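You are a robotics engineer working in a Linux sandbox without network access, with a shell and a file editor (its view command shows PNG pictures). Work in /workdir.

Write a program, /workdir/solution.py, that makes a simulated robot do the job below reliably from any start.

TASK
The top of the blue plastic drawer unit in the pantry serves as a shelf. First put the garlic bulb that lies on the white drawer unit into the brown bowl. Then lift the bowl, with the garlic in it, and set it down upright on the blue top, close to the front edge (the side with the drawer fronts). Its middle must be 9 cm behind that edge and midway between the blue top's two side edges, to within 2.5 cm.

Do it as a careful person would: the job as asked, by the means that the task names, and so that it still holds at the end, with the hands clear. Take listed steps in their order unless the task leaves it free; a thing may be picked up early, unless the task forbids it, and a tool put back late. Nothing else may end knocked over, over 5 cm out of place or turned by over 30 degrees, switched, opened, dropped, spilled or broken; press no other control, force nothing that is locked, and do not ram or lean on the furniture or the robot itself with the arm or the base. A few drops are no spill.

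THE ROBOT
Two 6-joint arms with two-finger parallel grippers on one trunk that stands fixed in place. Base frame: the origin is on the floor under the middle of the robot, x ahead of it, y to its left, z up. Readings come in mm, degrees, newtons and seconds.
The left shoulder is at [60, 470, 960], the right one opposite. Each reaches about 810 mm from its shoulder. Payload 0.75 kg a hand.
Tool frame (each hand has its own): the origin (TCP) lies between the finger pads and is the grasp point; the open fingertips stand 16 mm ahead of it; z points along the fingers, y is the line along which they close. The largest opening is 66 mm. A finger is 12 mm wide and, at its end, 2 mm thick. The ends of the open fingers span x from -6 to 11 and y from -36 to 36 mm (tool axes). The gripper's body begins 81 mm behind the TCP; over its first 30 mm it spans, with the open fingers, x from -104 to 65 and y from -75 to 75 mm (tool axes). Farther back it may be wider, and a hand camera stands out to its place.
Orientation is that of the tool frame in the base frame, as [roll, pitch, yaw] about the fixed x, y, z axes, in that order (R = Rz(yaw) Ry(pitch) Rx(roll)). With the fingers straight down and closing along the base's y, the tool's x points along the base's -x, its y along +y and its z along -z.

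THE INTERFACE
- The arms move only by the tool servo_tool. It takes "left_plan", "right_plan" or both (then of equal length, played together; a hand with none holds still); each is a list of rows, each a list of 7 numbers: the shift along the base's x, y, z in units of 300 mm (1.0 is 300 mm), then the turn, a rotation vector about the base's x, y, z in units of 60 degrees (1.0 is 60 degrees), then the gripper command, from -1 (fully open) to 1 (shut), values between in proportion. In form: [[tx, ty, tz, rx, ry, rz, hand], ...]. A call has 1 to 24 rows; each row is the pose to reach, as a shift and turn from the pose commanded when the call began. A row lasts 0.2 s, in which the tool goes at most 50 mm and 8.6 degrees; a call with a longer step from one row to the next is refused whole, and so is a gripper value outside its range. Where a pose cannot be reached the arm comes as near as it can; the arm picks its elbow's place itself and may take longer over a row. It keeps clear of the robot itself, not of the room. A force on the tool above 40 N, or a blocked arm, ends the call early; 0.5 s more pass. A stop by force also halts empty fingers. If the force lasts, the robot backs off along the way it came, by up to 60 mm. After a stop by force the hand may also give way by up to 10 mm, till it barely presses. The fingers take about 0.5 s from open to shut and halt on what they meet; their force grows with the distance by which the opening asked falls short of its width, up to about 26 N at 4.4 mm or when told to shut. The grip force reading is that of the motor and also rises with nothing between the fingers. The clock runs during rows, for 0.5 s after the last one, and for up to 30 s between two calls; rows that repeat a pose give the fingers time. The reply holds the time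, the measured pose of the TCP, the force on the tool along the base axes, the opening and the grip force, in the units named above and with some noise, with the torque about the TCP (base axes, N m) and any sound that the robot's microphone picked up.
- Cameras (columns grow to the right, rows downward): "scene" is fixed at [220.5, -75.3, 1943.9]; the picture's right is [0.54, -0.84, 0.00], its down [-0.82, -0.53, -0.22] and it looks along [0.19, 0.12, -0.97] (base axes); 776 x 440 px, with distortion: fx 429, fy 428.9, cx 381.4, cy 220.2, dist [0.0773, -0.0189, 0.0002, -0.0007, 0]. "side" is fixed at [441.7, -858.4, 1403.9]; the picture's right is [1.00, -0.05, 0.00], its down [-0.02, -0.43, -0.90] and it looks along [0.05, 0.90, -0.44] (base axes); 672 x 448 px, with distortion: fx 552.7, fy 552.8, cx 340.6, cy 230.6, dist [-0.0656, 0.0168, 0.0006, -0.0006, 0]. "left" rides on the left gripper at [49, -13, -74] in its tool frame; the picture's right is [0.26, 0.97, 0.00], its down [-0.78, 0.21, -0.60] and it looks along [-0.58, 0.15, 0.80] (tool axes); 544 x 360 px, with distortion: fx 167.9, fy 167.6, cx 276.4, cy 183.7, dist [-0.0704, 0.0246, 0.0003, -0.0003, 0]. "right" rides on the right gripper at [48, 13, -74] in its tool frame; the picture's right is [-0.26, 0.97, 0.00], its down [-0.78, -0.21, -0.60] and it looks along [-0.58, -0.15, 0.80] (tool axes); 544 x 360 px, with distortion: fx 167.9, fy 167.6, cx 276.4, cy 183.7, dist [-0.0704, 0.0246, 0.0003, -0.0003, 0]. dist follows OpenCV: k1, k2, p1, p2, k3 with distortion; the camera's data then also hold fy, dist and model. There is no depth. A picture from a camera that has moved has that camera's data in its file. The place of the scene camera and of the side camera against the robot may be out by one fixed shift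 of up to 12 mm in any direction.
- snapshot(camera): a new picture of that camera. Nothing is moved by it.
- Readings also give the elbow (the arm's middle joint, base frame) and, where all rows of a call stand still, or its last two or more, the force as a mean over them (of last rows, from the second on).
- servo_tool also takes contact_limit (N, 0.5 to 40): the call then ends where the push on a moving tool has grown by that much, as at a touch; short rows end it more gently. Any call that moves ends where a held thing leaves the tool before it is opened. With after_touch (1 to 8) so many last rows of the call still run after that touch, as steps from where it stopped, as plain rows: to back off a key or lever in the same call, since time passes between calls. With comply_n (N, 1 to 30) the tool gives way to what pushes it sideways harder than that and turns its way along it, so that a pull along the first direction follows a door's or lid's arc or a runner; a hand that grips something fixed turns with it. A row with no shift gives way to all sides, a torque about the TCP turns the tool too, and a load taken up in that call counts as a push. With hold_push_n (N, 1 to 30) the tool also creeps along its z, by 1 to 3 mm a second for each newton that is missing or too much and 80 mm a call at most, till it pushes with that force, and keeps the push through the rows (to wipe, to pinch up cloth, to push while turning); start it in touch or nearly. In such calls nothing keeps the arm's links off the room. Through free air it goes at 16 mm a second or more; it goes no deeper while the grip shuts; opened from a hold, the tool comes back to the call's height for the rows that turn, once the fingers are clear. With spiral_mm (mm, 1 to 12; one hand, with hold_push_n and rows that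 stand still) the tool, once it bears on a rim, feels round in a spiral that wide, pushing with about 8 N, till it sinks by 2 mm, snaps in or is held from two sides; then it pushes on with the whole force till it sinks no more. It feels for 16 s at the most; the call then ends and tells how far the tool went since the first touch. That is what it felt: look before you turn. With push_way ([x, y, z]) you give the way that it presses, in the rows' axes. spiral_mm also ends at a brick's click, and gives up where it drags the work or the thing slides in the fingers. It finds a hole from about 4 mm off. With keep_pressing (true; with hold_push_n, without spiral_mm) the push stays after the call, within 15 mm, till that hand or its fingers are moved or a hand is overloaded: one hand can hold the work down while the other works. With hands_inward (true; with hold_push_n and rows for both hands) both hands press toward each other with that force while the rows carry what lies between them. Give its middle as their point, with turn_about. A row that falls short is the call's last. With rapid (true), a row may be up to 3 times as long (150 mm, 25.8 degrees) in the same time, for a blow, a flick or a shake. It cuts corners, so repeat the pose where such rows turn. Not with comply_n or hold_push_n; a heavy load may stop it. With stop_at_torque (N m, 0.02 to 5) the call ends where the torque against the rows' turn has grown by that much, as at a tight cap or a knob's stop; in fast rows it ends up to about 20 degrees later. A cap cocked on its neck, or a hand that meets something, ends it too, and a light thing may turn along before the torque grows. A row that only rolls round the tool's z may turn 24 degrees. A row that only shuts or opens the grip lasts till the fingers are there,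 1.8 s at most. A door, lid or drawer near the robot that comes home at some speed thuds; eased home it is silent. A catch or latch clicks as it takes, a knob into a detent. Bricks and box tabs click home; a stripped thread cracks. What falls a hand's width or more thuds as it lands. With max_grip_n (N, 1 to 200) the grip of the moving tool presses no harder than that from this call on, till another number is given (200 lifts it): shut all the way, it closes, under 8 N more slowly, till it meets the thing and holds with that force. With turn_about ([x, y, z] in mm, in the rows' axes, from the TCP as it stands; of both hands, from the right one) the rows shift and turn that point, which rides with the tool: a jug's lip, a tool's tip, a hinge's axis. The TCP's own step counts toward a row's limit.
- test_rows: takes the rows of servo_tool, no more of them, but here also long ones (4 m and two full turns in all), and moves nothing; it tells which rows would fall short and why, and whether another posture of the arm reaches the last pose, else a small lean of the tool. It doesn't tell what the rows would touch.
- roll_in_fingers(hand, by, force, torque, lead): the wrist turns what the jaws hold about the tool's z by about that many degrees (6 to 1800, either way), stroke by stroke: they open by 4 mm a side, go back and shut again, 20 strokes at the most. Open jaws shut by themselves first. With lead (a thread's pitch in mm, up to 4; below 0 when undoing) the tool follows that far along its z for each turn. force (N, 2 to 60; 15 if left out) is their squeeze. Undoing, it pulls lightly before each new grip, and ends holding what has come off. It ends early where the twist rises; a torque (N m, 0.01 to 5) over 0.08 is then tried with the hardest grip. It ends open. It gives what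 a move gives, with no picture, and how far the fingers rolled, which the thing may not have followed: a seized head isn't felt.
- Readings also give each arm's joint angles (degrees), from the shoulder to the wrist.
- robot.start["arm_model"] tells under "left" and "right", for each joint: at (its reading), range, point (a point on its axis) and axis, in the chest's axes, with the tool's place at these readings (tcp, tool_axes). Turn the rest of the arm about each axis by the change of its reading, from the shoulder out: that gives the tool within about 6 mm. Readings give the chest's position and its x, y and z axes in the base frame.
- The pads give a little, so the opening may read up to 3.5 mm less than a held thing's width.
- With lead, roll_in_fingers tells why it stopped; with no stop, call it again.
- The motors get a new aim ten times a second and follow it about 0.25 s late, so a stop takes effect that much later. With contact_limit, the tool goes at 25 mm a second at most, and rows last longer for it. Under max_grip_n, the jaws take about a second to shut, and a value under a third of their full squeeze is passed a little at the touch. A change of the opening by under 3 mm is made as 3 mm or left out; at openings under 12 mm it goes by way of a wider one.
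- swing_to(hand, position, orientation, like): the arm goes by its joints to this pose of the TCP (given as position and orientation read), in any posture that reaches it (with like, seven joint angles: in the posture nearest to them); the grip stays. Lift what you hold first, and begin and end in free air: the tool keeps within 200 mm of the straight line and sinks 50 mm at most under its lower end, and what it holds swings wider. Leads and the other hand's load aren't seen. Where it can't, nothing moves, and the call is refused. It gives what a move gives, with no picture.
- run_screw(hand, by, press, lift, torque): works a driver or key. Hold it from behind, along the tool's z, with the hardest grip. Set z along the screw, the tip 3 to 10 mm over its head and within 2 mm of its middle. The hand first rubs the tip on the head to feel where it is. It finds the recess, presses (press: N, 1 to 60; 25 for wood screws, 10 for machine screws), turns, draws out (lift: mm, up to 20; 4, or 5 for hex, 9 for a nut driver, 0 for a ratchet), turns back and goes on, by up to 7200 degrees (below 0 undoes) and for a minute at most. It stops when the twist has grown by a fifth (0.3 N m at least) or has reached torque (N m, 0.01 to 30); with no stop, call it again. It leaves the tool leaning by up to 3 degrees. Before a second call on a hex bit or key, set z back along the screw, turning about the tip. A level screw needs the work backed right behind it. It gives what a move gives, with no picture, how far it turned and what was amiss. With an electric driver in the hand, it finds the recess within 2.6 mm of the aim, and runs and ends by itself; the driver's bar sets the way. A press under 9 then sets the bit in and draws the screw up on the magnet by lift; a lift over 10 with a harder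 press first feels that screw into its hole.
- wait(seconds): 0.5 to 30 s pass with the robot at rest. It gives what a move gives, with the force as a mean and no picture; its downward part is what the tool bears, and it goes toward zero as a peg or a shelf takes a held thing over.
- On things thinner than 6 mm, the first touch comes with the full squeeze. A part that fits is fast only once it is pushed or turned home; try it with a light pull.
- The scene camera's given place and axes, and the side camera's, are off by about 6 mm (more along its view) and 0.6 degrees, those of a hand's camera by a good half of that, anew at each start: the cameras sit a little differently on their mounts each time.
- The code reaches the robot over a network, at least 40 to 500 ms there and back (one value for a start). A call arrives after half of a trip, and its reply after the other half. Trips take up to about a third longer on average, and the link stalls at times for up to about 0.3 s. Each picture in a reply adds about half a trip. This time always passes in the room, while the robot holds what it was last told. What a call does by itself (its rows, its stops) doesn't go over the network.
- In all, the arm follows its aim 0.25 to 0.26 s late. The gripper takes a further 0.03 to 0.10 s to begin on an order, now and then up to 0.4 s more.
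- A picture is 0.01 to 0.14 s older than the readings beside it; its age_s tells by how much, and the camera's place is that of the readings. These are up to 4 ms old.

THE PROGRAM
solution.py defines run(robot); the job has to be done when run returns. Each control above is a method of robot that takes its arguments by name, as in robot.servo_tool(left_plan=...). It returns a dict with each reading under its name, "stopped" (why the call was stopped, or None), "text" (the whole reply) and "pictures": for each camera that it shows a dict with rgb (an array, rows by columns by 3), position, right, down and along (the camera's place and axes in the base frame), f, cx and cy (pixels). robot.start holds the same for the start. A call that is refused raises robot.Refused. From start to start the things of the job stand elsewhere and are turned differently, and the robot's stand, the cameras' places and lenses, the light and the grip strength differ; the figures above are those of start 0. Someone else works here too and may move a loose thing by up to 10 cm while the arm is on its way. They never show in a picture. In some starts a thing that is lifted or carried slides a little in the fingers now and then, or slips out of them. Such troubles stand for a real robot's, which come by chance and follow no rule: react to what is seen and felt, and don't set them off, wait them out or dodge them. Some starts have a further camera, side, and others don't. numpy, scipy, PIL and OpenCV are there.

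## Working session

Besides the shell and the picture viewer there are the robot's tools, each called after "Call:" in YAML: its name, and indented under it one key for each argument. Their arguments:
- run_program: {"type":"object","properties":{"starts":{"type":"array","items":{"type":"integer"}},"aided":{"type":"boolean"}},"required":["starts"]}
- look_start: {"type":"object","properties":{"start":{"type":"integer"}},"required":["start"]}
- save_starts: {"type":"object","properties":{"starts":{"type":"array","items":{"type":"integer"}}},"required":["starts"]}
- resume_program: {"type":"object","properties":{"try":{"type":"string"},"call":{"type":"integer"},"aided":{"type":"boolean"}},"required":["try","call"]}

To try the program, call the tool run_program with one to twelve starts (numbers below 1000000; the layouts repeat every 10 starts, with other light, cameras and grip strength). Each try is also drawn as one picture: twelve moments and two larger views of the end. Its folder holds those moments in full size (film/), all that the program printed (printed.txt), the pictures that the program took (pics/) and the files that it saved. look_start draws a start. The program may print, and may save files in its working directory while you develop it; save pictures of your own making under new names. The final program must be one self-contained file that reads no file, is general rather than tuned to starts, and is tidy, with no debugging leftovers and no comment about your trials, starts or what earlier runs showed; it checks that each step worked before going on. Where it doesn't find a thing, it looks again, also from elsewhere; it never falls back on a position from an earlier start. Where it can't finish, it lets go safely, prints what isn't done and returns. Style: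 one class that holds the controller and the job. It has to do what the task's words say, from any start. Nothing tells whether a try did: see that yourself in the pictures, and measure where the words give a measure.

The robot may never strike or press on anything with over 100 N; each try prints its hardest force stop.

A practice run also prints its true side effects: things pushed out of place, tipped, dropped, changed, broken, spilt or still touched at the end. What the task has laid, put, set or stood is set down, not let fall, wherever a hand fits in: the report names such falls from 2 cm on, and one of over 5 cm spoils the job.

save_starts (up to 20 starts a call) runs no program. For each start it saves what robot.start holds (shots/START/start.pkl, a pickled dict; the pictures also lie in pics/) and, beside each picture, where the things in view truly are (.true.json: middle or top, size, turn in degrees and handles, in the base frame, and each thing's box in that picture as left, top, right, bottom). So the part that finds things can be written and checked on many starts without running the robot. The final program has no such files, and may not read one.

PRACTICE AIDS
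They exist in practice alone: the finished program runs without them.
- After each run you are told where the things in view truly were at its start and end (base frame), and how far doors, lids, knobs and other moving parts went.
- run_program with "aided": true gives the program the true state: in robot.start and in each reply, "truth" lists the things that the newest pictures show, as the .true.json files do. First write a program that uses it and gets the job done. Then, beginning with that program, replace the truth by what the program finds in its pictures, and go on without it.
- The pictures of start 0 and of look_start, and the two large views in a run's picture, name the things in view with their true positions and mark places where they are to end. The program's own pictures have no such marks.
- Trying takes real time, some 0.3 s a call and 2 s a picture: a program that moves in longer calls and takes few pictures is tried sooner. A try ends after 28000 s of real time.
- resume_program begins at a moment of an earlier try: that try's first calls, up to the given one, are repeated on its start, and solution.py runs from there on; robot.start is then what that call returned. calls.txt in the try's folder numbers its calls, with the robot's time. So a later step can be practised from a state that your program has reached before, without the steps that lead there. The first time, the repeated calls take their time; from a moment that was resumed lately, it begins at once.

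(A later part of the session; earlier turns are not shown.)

View /tmp/a.png

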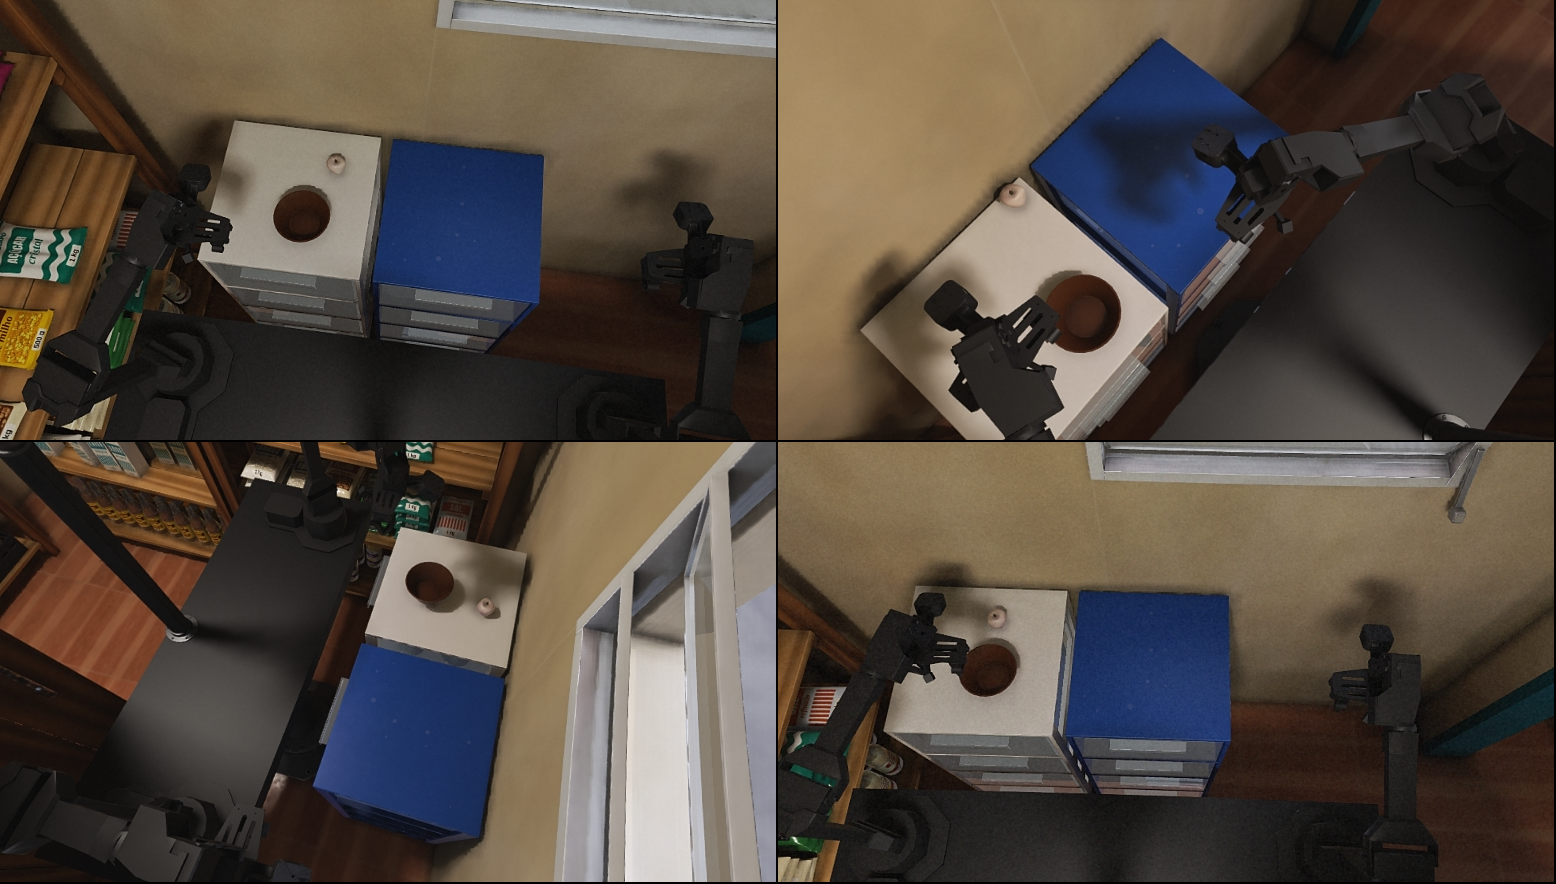

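Call:
save_starts:
  starts: [27181,14144,5000,5001,5002,5003,5004,5005,5006,5007,5008,5009,5010,5011,5012,5013,5014,5015,5016,5017]

```text
shots/27181: start.pkl, pics/000_scene.true.json, pics/000_right.true.json, pics/000_left.true.json, pics/000_side.true.json
shots/14144: start.pkl, pics/000_scene.true.json, pics/000_right.true.json, pics/000_left.true.json, pics/000_side.true.json
shots/5000: start.pkl, pics/000_scene.true.json, pics/000_right.true.json, pics/000_left.true.json, pics/000_side.true.json
shots/5001: start.pkl, pics/000_scene.true.json, pics/000_right.true.json, pics/000_left.true.json, pics/000_side.true.json
shots/5002: start.pkl, pics/000_scene.true.json, pics/000_right.true.json, pics/000_left.true.json, pics/000_side.true.json
shots/5003: start.pkl, pics/000_scene.true.json, pics/000_right.true.json, pics/000_left.true.json, pics/000_side.true.json
shots/5004: start.pkl, pics/000_scene.true.json, pics/000_right.true.json, pics/000_left.true.json, pics/000_side.true.json
shots/5005: start.pkl, pics/000_scene.true.json, pics/000_right.true.json, pics/000_left.true.json, pics/000_side.true.json
shots/5006: start.pkl, pics/000_scene.true.json, pics/000_right.true.json, pics/000_left.true.json, pics/000_side.true.json
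shots/5007: start.pkl, pics/000_scene.true.json, pics/000_right.true.json, pics/000_left.true.json, pics/000_side.true.json
shots/5008: start.pkl, pics/000_scene.true.json, pics/000_right.true.json, pics/000_left.true.json, pics/000_side.true.json
shots/5009: start.pkl, pics/000_scene.true.json, pics/000_right.true.json, pics/000_left.true.json, pics/000_side.true.json
shots/5010: start.pkl, pics/000_scene.true.json, pics/000_right.true.json, pics/000_left.true.json, pics/000_side.true.json
shots/5011: start.pkl, pics/000_scene.true.json, pics/000_right.true.json, pics/000_left.true.json, pics/000_side.true.json
shots/5012: start.pkl, pics/000_scene.true.json, pics/000_right.true.json, pics/000_left.true.json, pics/000_side.true.json
shots/5013: start.pkl, pics/000_scene.true.json, pics/000_right.true.json, pics/000_left.true.json, pics/000_side.true.json
shots/5014: start.pkl, pics/000_scene.true.json, pics/000_right.true.json, pics/000_left.true.json, pics/000_side.true.json
shots/5015: start.pkl, pics/000_scene.true.json, pics/000_right.true.json, pics/000_left.true.json, pics/000_side.true.json
shots/5016: start.pkl, pics/000_scene.true.json, pics/000_right.true.json, pics/000_left.true.json, pics/000_side.true.json
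shots/5017: start.pkl, pics/000_scene.true.json, pics/000_right.true.json, pics/000_left.true.json, pics/000_side.true.json
```

Call:
save_starts:
  starts: [5018,5019,5020,5021,5022,5023,5024,5025,5026,5027,5028,5029,5030,5031,5032,5033,5034,5035,5036,5037]

```text
shots/5018: start.pkl, pics/000_scene.true.json, pics/000_right.true.json, pics/000_left.true.json, pics/000_side.true.json
shots/5019: start.pkl, pics/000_scene.true.json, pics/000_right.true.json, pics/000_left.true.json, pics/000_side.true.json
shots/5020: start.pkl, pics/000_scene.true.json, pics/000_right.true.json, pics/000_left.true.json, pics/000_side.true.json
shots/5021: start.pkl, pics/000_scene.true.json, pics/000_right.true.json, pics/000_left.true.json, pics/000_side.true.json
shots/5022: start.pkl, pics/000_scene.true.json, pics/000_right.true.json, pics/000_left.true.json, pics/000_side.true.json
shots/5023: start.pkl, pics/000_scene.true.json, pics/000_right.true.json, pics/000_left.true.json, pics/000_side.true.json
shots/5024: start.pkl, pics/000_scene.true.json, pics/000_right.true.json, pics/000_left.true.json, pics/000_side.true.json
shots/5025: start.pkl, pics/000_scene.true.json, pics/000_right.true.json, pics/000_left.true.json, pics/000_side.true.json
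shots/5026: start.pkl, pics/000_scene.true.json, pics/000_right.true.json, pics/000_left.true.json, pics/000_side.true.json
shots/5027: start.pkl, pics/000_scene.true.json, pics/000_right.true.json, pics/000_left.true.json, pics/000_side.true.json
shots/5028: start.pkl, pics/000_scene.true.json, pics/000_right.true.json, pics/000_left.true.json, pics/000_side.true.json
shots/5029: start.pkl, pics/000_scene.true.json, pics/000_right.true.json, pics/000_left.true.json, pics/000_side.true.json
shots/5030: start.pkl, pics/000_scene.true.json, pics/000_right.true.json, pics/000_left.true.json, pics/000_side.true.json
shots/5031: start.pkl, pics/000_scene.true.json, pics/000_right.true.json, pics/000_left.true.json, pics/000_side.true.json
shots/5032: start.pkl, pics/000_scene.true.json, pics/000_right.true.json, pics/000_left.true.json, pics/000_side.true.json
shots/5033: start.pkl, pics/000_scene.true.json, pics/000_right.true.json, pics/000_left.true.json, pics/000_side.true.json
shots/5034: start.pkl, pics/000_scene.true.json, pics/000_right.true.json, pics/000_left.true.json, pics/000_side.true.json
shots/5035: start.pkl, pics/000_scene.true.json, pics/000_right.true.json, pics/000_left.true.json, pics/000_side.true.json
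shots/5036: start.pkl, pics/000_scene.true.json, pics/000_right.true.json, pics/000_left.true.json, pics/000_side.true.json
shots/5037: start.pkl, pics/000_scene.true.json, pics/000_right.true.json, pics/000_left.true.json, pics/000_side.true.json
```

Call:
save_starts:
  starts: [5038,5039,5040,5041,5042,5043,5044,5045,5046,5047,5048,5049,5050,5051,5052,5053,5054,5055,5056,5057]

```text
shots/5038: start.pkl, pics/000_scene.true.json, pics/000_right.true.json, pics/000_left.true.json, pics/000_side.true.json
shots/5039: start.pkl, pics/000_scene.true.json, pics/000_right.true.json, pics/000_left.true.json, pics/000_side.true.json
shots/5040: start.pkl, pics/000_scene.true.json, pics/000_right.true.json, pics/000_left.true.json, pics/000_side.true.json
shots/5041: start.pkl, pics/000_scene.true.json, pics/000_right.true.json, pics/000_left.true.json, pics/000_side.true.json
shots/5042: start.pkl, pics/000_scene.true.json, pics/000_right.true.json, pics/000_left.true.json, pics/000_side.true.json
shots/5043: start.pkl, pics/000_scene.true.json, pics/000_right.true.json, pics/000_left.true.json, pics/000_side.true.json
shots/5044: start.pkl, pics/000_scene.true.json, pics/000_right.true.json, pics/000_left.true.json, pics/000_side.true.json
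shots/5045: start.pkl, pics/000_scene.true.json, pics/000_right.true.json, pics/000_left.true.json, pics/000_side.true.json
shots/5046: start.pkl, pics/000_scene.true.json, pics/000_right.true.json, pics/000_left.true.json, pics/000_side.true.json
shots/5047: start.pkl, pics/000_scene.true.json, pics/000_right.true.json, pics/000_left.true.json, pics/000_side.true.json
shots/5048: start.pkl, pics/000_scene.true.json, pics/000_right.true.json, pics/000_left.true.json, pics/000_side.true.json
shots/5049: start.pkl, pics/000_scene.true.json, pics/000_right.true.json, pics/000_left.true.json, pics/000_side.true.json
shots/5050: start.pkl, pics/000_scene.true.json, pics/000_right.true.json, pics/000_left.true.json, pics/000_side.true.json
shots/5051: start.pkl, pics/000_scene.true.json, pics/000_right.true.json, pics/000_left.true.json, pics/000_side.true.json
shots/5052: start.pkl, pics/000_scene.true.json, pics/000_right.true.json, pics/000_left.true.json, pics/000_side.true.json
shots/5053: start.pkl, pics/000_scene.true.json, pics/000_right.true.json, pics/000_left.true.json, pics/000_side.true.json
shots/5054: start.pkl, pics/000_scene.true.json, pics/000_right.true.json, pics/000_left.true.json, pics/000_side.true.json
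shots/5055: start.pkl, pics/000_scene.true.json, pics/000_right.true.json, pics/000_left.true.json, pics/000_side.true.json
shots/5056: start.pkl, pics/000_scene.true.json, pics/000_right.true.json, pics/000_left.true.json, pics/000_side.true.json
shots/5057: start.pkl, pics/000_scene.true.json, pics/000_right.true.json, pics/000_left.true.json, pics/000_side.true.json
```

Call:
save_starts:
  starts: [5058,5059,5060,5061,5062,5063,5064,5065,5066,5067,5068,5069,5070,5071,5072,5073,5074,5075,5076,5077]

```text
shots/5058: start.pkl, pics/000_scene.true.json, pics/000_right.true.json, pics/000_left.true.json, pics/000_side.true.json
shots/5059: start.pkl, pics/000_scene.true.json, pics/000_right.true.json, pics/000_left.true.json, pics/000_side.true.json
shots/5060: start.pkl, pics/000_scene.true.json, pics/000_right.true.json, pics/000_left.true.json, pics/000_side.true.json
shots/5061: start.pkl, pics/000_scene.true.json, pics/000_right.true.json, pics/000_left.true.json, pics/000_side.true.json
shots/5062: start.pkl, pics/000_scene.true.json, pics/000_right.true.json, pics/000_left.true.json, pics/000_side.true.json
shots/5063: start.pkl, pics/000_scene.true.json, pics/000_right.true.json, pics/000_left.true.json, pics/000_side.true.json
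shots/5064: start.pkl, pics/000_scene.true.json, pics/000_right.true.json, pics/000_left.true.json, pics/000_side.true.json
shots/5065: start.pkl, pics/000_scene.true.json, pics/000_right.true.json, pics/000_left.true.json, pics/000_side.true.json
shots/5066: start.pkl, pics/000_scene.true.json, pics/000_right.true.json, pics/000_left.true.json, pics/000_side.true.json
shots/5067: start.pkl, pics/000_scene.true.json, pics/000_right.true.json, pics/000_left.true.json, pics/000_side.true.json
shots/5068: start.pkl, pics/000_scene.true.json, pics/000_right.true.json, pics/000_left.true.json, pics/000_side.true.json
shots/5069: start.pkl, pics/000_scene.true.json, pics/000_right.true.json, pics/000_left.true.json, pics/000_side.true.json
shots/5070: start.pkl, pics/000_scene.true.json, pics/000_right.true.json, pics/000_left.true.json, pics/000_side.true.json
shots/5071: start.pkl, pics/000_scene.true.json, pics/000_right.true.json, pics/000_left.true.json, pics/000_side.true.json
shots/5072: start.pkl, pics/000_scene.true.json, pics/000_right.true.json, pics/000_left.true.json, pics/000_side.true.json
shots/5073: start.pkl, pics/000_scene.true.json, pics/000_right.true.json, pics/000_left.true.json, pics/000_side.true.json
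shots/5074: start.pkl, pics/000_scene.true.json, pics/000_right.true.json, pics/000_left.true.json, pics/000_side.true.json
shots/5075: start.pkl, pics/000_scene.true.json, pics/000_right.true.json, pics/000_left.true.json, pics/000_side.true.json
shots/5076: start.pkl, pics/000_scene.true.json, pics/000_right.true.json, pics/000_left.true.json, pics/000_side.true.json
shots/5077: start.pkl, pics/000_scene.true.json, pics/000_right.true.json, pics/000_left.true.json, pics/000_side.true.json
```

Call:
save_starts:
  starts: [5078,5079,5080,5081,5082,5083,5084,5085,5086,5087,5088,5089,5090,5091,5092,5093,5094,5095,5096,5097]

```text
shots/5078: start.pkl, pics/000_scene.true.json, pics/000_right.true.json, pics/000_left.true.json, pics/000_side.true.json
shots/5079: start.pkl, pics/000_scene.true.json, pics/000_right.true.json, pics/000_left.true.json, pics/000_side.true.json
shots/5080: start.pkl, pics/000_scene.true.json, pics/000_right.true.json, pics/000_left.true.json, pics/000_side.true.json
shots/5081: start.pkl, pics/000_scene.true.json, pics/000_right.true.json, pics/000_left.true.json, pics/000_side.true.json
shots/5082: start.pkl, pics/000_scene.true.json, pics/000_right.true.json, pics/000_left.true.json, pics/000_side.true.json
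shots/5083: start.pkl, pics/000_scene.true.json, pics/000_right.true.json, pics/000_left.true.json, pics/000_side.true.json
shots/5084: start.pkl, pics/000_scene.true.json, pics/000_right.true.json, pics/000_left.true.json, pics/000_side.true.json
shots/5085: start.pkl, pics/000_scene.true.json, pics/000_right.true.json, pics/000_left.true.json, pics/000_side.true.json
shots/5086: start.pkl, pics/000_scene.true.json, pics/000_right.true.json, pics/000_left.true.json, pics/000_side.true.json
shots/5087: start.pkl, pics/000_scene.true.json, pics/000_right.true.json, pics/000_left.true.json, pics/000_side.true.json
shots/5088: start.pkl, pics/000_scene.true.json, pics/000_right.true.json, pics/000_left.true.json, pics/000_side.true.json
shots/5089: start.pkl, pics/000_scene.true.json, pics/000_right.true.json, pics/000_left.true.json, pics/000_side.true.json
shots/5090: start.pkl, pics/000_scene.true.json, pics/000_right.true.json, pics/000_left.true.json, pics/000_side.true.json
shots/5091: start.pkl, pics/000_scene.true.json, pics/000_right.true.json, pics/000_left.true.json, pics/000_side.true.json
shots/5092: start.pkl, pics/000_scene.true.json, pics/000_right.true.json, pics/000_left.true.json, pics/000_side.true.json
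shots/5093: start.pkl, pics/000_scene.true.json, pics/000_right.true.json, pics/000_left.true.json, pics/000_side.true.json
shots/5094: start.pkl, pics/000_scene.true.json, pics/000_right.true.json, pics/000_left.true.json, pics/000_side.true.json
shots/5095: start.pkl, pics/000_scene.true.json, pics/000_right.true.json, pics/000_left.true.json, pics/000_side.true.json
shots/5096: start.pkl, pics/000_scene.true.json, pics/000_right.true.json, pics/000_left.true.json, pics/000_side.true.json
shots/5097: start.pkl, pics/000_scene.true.json, pics/000_right.true.json, pics/000_left.true.json, pics/000_side.true.json
```

Call:
save_starts:
  starts: [5098,5099,5100,5101,5102,5103,5104,5105,5106,5107,5108,5109,5110,5111,5112,5113,5114,5115,5116,5117]

```text
shots/5098: start.pkl, pics/000_scene.true.json, pics/000_right.true.json, pics/000_left.true.json, pics/000_side.true.json
shots/5099: start.pkl, pics/000_scene.true.json, pics/000_right.true.json, pics/000_left.true.json, pics/000_side.true.json
shots/5100: start.pkl, pics/000_scene.true.json, pics/000_right.true.json, pics/000_left.true.json, pics/000_side.true.json
shots/5101: start.pkl, pics/000_scene.true.json, pics/000_right.true.json, pics/000_left.true.json, pics/000_side.true.json
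shots/5102: start.pkl, pics/000_scene.true.json, pics/000_right.true.json, pics/000_left.true.json, pics/000_side.true.json
shots/5103: start.pkl, pics/000_scene.true.json, pics/000_right.true.json, pics/000_left.true.json, pics/000_side.true.json
shots/5104: start.pkl, pics/000_scene.true.json, pics/000_right.true.json, pics/000_left.true.json, pics/000_side.true.json
shots/5105: start.pkl, pics/000_scene.true.json, pics/000_right.true.json, pics/000_left.true.json, pics/000_side.true.json
shots/5106: start.pkl, pics/000_scene.true.json, pics/000_right.true.json, pics/000_left.true.json, pics/000_side.true.json
shots/5107: start.pkl, pics/000_scene.true.json, pics/000_right.true.json, pics/000_left.true.json, pics/000_side.true.json
shots/5108: start.pkl, pics/000_scene.true.json, pics/000_right.true.json, pics/000_left.true.json, pics/000_side.true.json
shots/5109: start.pkl, pics/000_scene.true.json, pics/000_right.true.json, pics/000_left.true.json, pics/000_side.true.json
shots/5110: start.pkl, pics/000_scene.true.json, pics/000_right.true.json, pics/000_left.true.json, pics/000_side.true.json
shots/5111: start.pkl, pics/000_scene.true.json, pics/000_right.true.json, pics/000_left.true.json, pics/000_side.true.json
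shots/5112: start.pkl, pics/000_scene.true.json, pics/000_right.true.json, pics/000_left.true.json, pics/000_side.true.json
shots/5113: start.pkl, pics/000_scene.true.json, pics/000_right.true.json, pics/000_left.true.json, pics/000_side.true.json
shots/5114: start.pkl, pics/000_scene.true.json, pics/000_right.true.json, pics/000_left.true.json, pics/000_side.true.json
shots/5115: start.pkl, pics/000_scene.true.json, pics/000_right.true.json, pics/000_left.true.json, pics/000_side.true.json
shots/5116: start.pkl, pics/000_scene.true.json, pics/000_right.true.json, pics/000_left.true.json, pics/000_side.true.json
shots/5117: start.pkl, pics/000_scene.true.json, pics/000_right.true.json, pics/000_left.true.json, pics/000_side.true.json
```

Call:
save_starts:
  starts: [5118,5119,5120,5121,5122,5123,5124,5125,5126,5127,5128,5129,5130,5131,5132,5133,5134,5135,5136,5137]

```text
shots/5118: start.pkl, pics/000_scene.true.json, pics/000_right.true.json, pics/000_left.true.json, pics/000_side.true.json
shots/5119: start.pkl, pics/000_scene.true.json, pics/000_right.true.json, pics/000_left.true.json, pics/000_side.true.json
shots/5120: start.pkl, pics/000_scene.true.json, pics/000_right.true.json, pics/000_left.true.json, pics/000_side.true.json
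shots/5121: start.pkl, pics/000_scene.true.json, pics/000_right.true.json, pics/000_left.true.json, pics/000_side.true.json
shots/5122: start.pkl, pics/000_scene.true.json, pics/000_right.true.json, pics/000_left.true.json, pics/000_side.true.json
shots/5123: start.pkl, pics/000_scene.true.json, pics/000_right.true.json, pics/000_left.true.json, pics/000_side.true.json
shots/5124: start.pkl, pics/000_scene.true.json, pics/000_right.true.json, pics/000_left.true.json, pics/000_side.true.json
shots/5125: start.pkl, pics/000_scene.true.json, pics/000_right.true.json, pics/000_left.true.json, pics/000_side.true.json
shots/5126: start.pkl, pics/000_scene.true.json, pics/000_right.true.json, pics/000_left.true.json, pics/000_side.true.json
shots/5127: start.pkl, pics/000_scene.true.json, pics/000_right.true.json, pics/000_left.true.json, pics/000_side.true.json
shots/5128: start.pkl, pics/000_scene.true.json, pics/000_right.true.json, pics/000_left.true.json, pics/000_side.true.json
shots/5129: start.pkl, pics/000_scene.true.json, pics/000_right.true.json, pics/000_left.true.json, pics/000_side.true.json
shots/5130: start.pkl, pics/000_scene.true.json, pics/000_right.true.json, pics/000_left.true.json, pics/000_side.true.json
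shots/5131: start.pkl, pics/000_scene.true.json, pics/000_right.true.json, pics/000_left.true.json, pics/000_side.true.json
shots/5132: start.pkl, pics/000_scene.true.json, pics/000_right.true.json, pics/000_left.true.json, pics/000_side.true.json
shots/5133: start.pkl, pics/000_scene.true.json, pics/000_right.true.json, pics/000_left.true.json, pics/000_side.true.json
shots/5134: start.pkl, pics/000_scene.true.json, pics/000_right.true.json, pics/000_left.true.json, pics/000_side.true.json
shots/5135: start.pkl, pics/000_scene.true.json, pics/000_right.true.json, pics/000_left.true.json, pics/000_side.true.json
shots/5136: start.pkl, pics/000_scene.true.json, pics/000_right.true.json, pics/000_left.true.json, pics/000_side.true.json
shots/5137: start.pkl, pics/000_scene.true.json, pics/000_right.true.json, pics/000_left.true.json, pics/000_side.true.json
```

Call:
save_starts:
  starts: [5138,5139,5140,5141,5142,5143,5144,5145,5146,5147,5148,5149,5150,5151,5152,5153,5154,5155,5156,5157]

```text
shots/5138: start.pkl, pics/000_scene.true.json, pics/000_right.true.json, pics/000_left.true.json, pics/000_side.true.json
shots/5139: start.pkl, pics/000_scene.true.json, pics/000_right.true.json, pics/000_left.true.json, pics/000_side.true.json
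shots/5140: start.pkl, pics/000_scene.true.json, pics/000_right.true.json, pics/000_left.true.json, pics/000_side.true.json
shots/5141: start.pkl, pics/000_scene.true.json, pics/000_right.true.json, pics/000_left.true.json, pics/000_side.true.json
shots/5142: start.pkl, pics/000_scene.true.json, pics/000_right.true.json, pics/000_left.true.json, pics/000_side.true.json
shots/5143: start.pkl, pics/000_scene.true.json, pics/000_right.true.json, pics/000_left.true.json, pics/000_side.true.json
shots/5144: start.pkl, pics/000_scene.true.json, pics/000_right.true.json, pics/000_left.true.json, pics/000_side.true.json
shots/5145: start.pkl, pics/000_scene.true.json, pics/000_right.true.json, pics/000_left.true.json, pics/000_side.true.json
shots/5146: start.pkl, pics/000_scene.true.json, pics/000_right.true.json, pics/000_left.true.json, pics/000_side.true.json
shots/5147: start.pkl, pics/000_scene.true.json, pics/000_right.true.json, pics/000_left.true.json, pics/000_side.true.json
shots/5148: start.pkl, pics/000_scene.true.json, pics/000_right.true.json, pics/000_left.true.json, pics/000_side.true.json
shots/5149: start.pkl, pics/000_scene.true.json, pics/000_right.true.json, pics/000_left.true.json, pics/000_side.true.json
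shots/5150: start.pkl, pics/000_scene.true.json, pics/000_right.true.json, pics/000_left.true.json, pics/000_side.true.json
shots/5151: start.pkl, pics/000_scene.true.json, pics/000_right.true.json, pics/000_left.true.json, pics/000_side.true.json
shots/5152: start.pkl, pics/000_scene.true.json, pics/000_right.true.json, pics/000_left.true.json, pics/000_side.true.json
shots/5153: start.pkl, pics/000_scene.true.json, pics/000_right.true.json, pics/000_left.true.json, pics/000_side.true.json
shots/5154: start.pkl, pics/000_scene.true.json, pics/000_right.true.json, pics/000_left.true.json, pics/000_side.true.json
shots/5155: start.pkl, pics/000_scene.true.json, pics/000_right.true.json, pics/000_left.true.json, pics/000_side.true.json
shots/5156: start.pkl, pics/000_scene.true.json, pics/000_right.true.json, pics/000_left.true.json, pics/000_side.true.json
shots/5157: start.pkl, pics/000_scene.true.json, pics/000_right.true.json, pics/000_left.true.json, pics/000_side.true.json
```

Call:
save_starts:
  starts: [5158,5159,5160,5161,5162,5163,5164,5165,5166,5167,5168,5169,5170,5171,5172,5173,5174,5175,5176,5177]

```text
shots/5158: start.pkl, pics/000_scene.true.json, pics/000_right.true.json, pics/000_left.true.json, pics/000_side.true.json
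shots/5159: start.pkl, pics/000_scene.true.json, pics/000_right.true.json, pics/000_left.true.json, pics/000_side.true.json
shots/5160: start.pkl, pics/000_scene.true.json, pics/000_right.true.json, pics/000_left.true.json, pics/000_side.true.json
shots/5161: start.pkl, pics/000_scene.true.json, pics/000_right.true.json, pics/000_left.true.json, pics/000_side.true.json
shots/5162: start.pkl, pics/000_scene.true.json, pics/000_right.true.json, pics/000_left.true.json, pics/000_side.true.json
shots/5163: start.pkl, pics/000_scene.true.json, pics/000_right.true.json, pics/000_left.true.json, pics/000_side.true.json
shots/5164: start.pkl, pics/000_scene.true.json, pics/000_right.true.json, pics/000_left.true.json, pics/000_side.true.json
shots/5165: start.pkl, pics/000_scene.true.json, pics/000_right.true.json, pics/000_left.true.json, pics/000_side.true.json
shots/5166: start.pkl, pics/000_scene.true.json, pics/000_right.true.json, pics/000_left.true.json, pics/000_side.true.json
shots/5167: start.pkl, pics/000_scene.true.json, pics/000_right.true.json, pics/000_left.true.json, pics/000_side.true.json
shots/5168: start.pkl, pics/000_scene.true.json, pics/000_right.true.json, pics/000_left.true.json, pics/000_side.true.json
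shots/5169: start.pkl, pics/000_scene.true.json, pics/000_right.true.json, pics/000_left.true.json, pics/000_side.true.json
shots/5170: start.pkl, pics/000_scene.true.json, pics/000_right.true.json, pics/000_left.true.json, pics/000_side.true.json
shots/5171: start.pkl, pics/000_scene.true.json, pics/000_right.true.json, pics/000_left.true.json, pics/000_side.true.json
shots/5172: start.pkl, pics/000_scene.true.json, pics/000_right.true.json, pics/000_left.true.json, pics/000_side.true.json
shots/5173: start.pkl, pics/000_scene.true.json, pics/000_right.true.json, pics/000_left.true.json, pics/000_side.true.json
shots/5174: start.pkl, pics/000_scene.true.json, pics/000_right.true.json, pics/000_left.true.json, pics/000_side.true.json
shots/5175: start.pkl, pics/000_scene.true.json, pics/000_right.true.json, pics/000_left.true.json, pics/000_side.true.json
shots/5176: start.pkl, pics/000_scene.true.json, pics/000_right.true.json, pics/000_left.true.json, pics/000_side.true.json
shots/5177: start.pkl, pics/000_scene.true.json, pics/000_right.true.json, pics/000_left.true.json, pics/000_side.true.json
```

Call:
save_starts:
  starts: [5178,5179,5180,5181,5182,5183,5184,5185,5186,5187,5188,5189,5190,5191,5192,5193,5194,5195,5196,5197]

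```text
shots/5178: start.pkl, pics/000_scene.true.json, pics/000_right.true.json, pics/000_left.true.json, pics/000_side.true.json
shots/5179: start.pkl, pics/000_scene.true.json, pics/000_right.true.json, pics/000_left.true.json, pics/000_side.true.json
shots/5180: start.pkl, pics/000_scene.true.json, pics/000_right.true.json, pics/000_left.true.json, pics/000_side.true.json
shots/5181: start.pkl, pics/000_scene.true.json, pics/000_right.true.json, pics/000_left.true.json, pics/000_side.true.json
shots/5182: start.pkl, pics/000_scene.true.json, pics/000_right.true.json, pics/000_left.true.json, pics/000_side.true.json
shots/5183: start.pkl, pics/000_scene.true.json, pics/000_right.true.json, pics/000_left.true.json, pics/000_side.true.json
shots/5184: start.pkl, pics/000_scene.true.json, pics/000_right.true.json, pics/000_left.true.json, pics/000_side.true.json
shots/5185: start.pkl, pics/000_scene.true.json, pics/000_right.true.json, pics/000_left.true.json, pics/000_side.true.json
shots/5186: start.pkl, pics/000_scene.true.json, pics/000_right.true.json, pics/000_left.true.json, pics/000_side.true.json
shots/5187: start.pkl, pics/000_scene.true.json, pics/000_right.true.json, pics/000_left.true.json, pics/000_side.true.json
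shots/5188: start.pkl, pics/000_scene.true.json, pics/000_right.true.json, pics/000_left.true.json, pics/000_side.true.json
shots/5189: start.pkl, pics/000_scene.true.json, pics/000_right.true.json, pics/000_left.true.json, pics/000_side.true.json
shots/5190: start.pkl, pics/000_scene.true.json, pics/000_right.true.json, pics/000_left.true.json, pics/000_side.true.json
shots/5191: start.pkl, pics/000_scene.true.json, pics/000_right.true.json, pics/000_left.true.json, pics/000_side.true.json
shots/5192: start.pkl, pics/000_scene.true.json, pics/000_right.true.json, pics/000_left.true.json, pics/000_side.true.json
shots/5193: start.pkl, pics/000_scene.true.json, pics/000_right.true.json, pics/000_left.true.json, pics/000_side.true.json
shots/5194: start.pkl, pics/000_scene.true.json, pics/000_right.true.json, pics/000_left.true.json, pics/000_side.true.json
shots/5195: start.pkl, pics/000_scene.true.json, pics/000_right.true.json, pics/000_left.true.json, pics/000_side.true.json
shots/5196: start.pkl, pics/000_scene.true.json, pics/000_right.true.json, pics/000_left.true.json, pics/000_side.true.json
shots/5197: start.pkl, pics/000_scene.true.json, pics/000_right.true.json, pics/000_left.true.json, pics/000_side.true.json
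```

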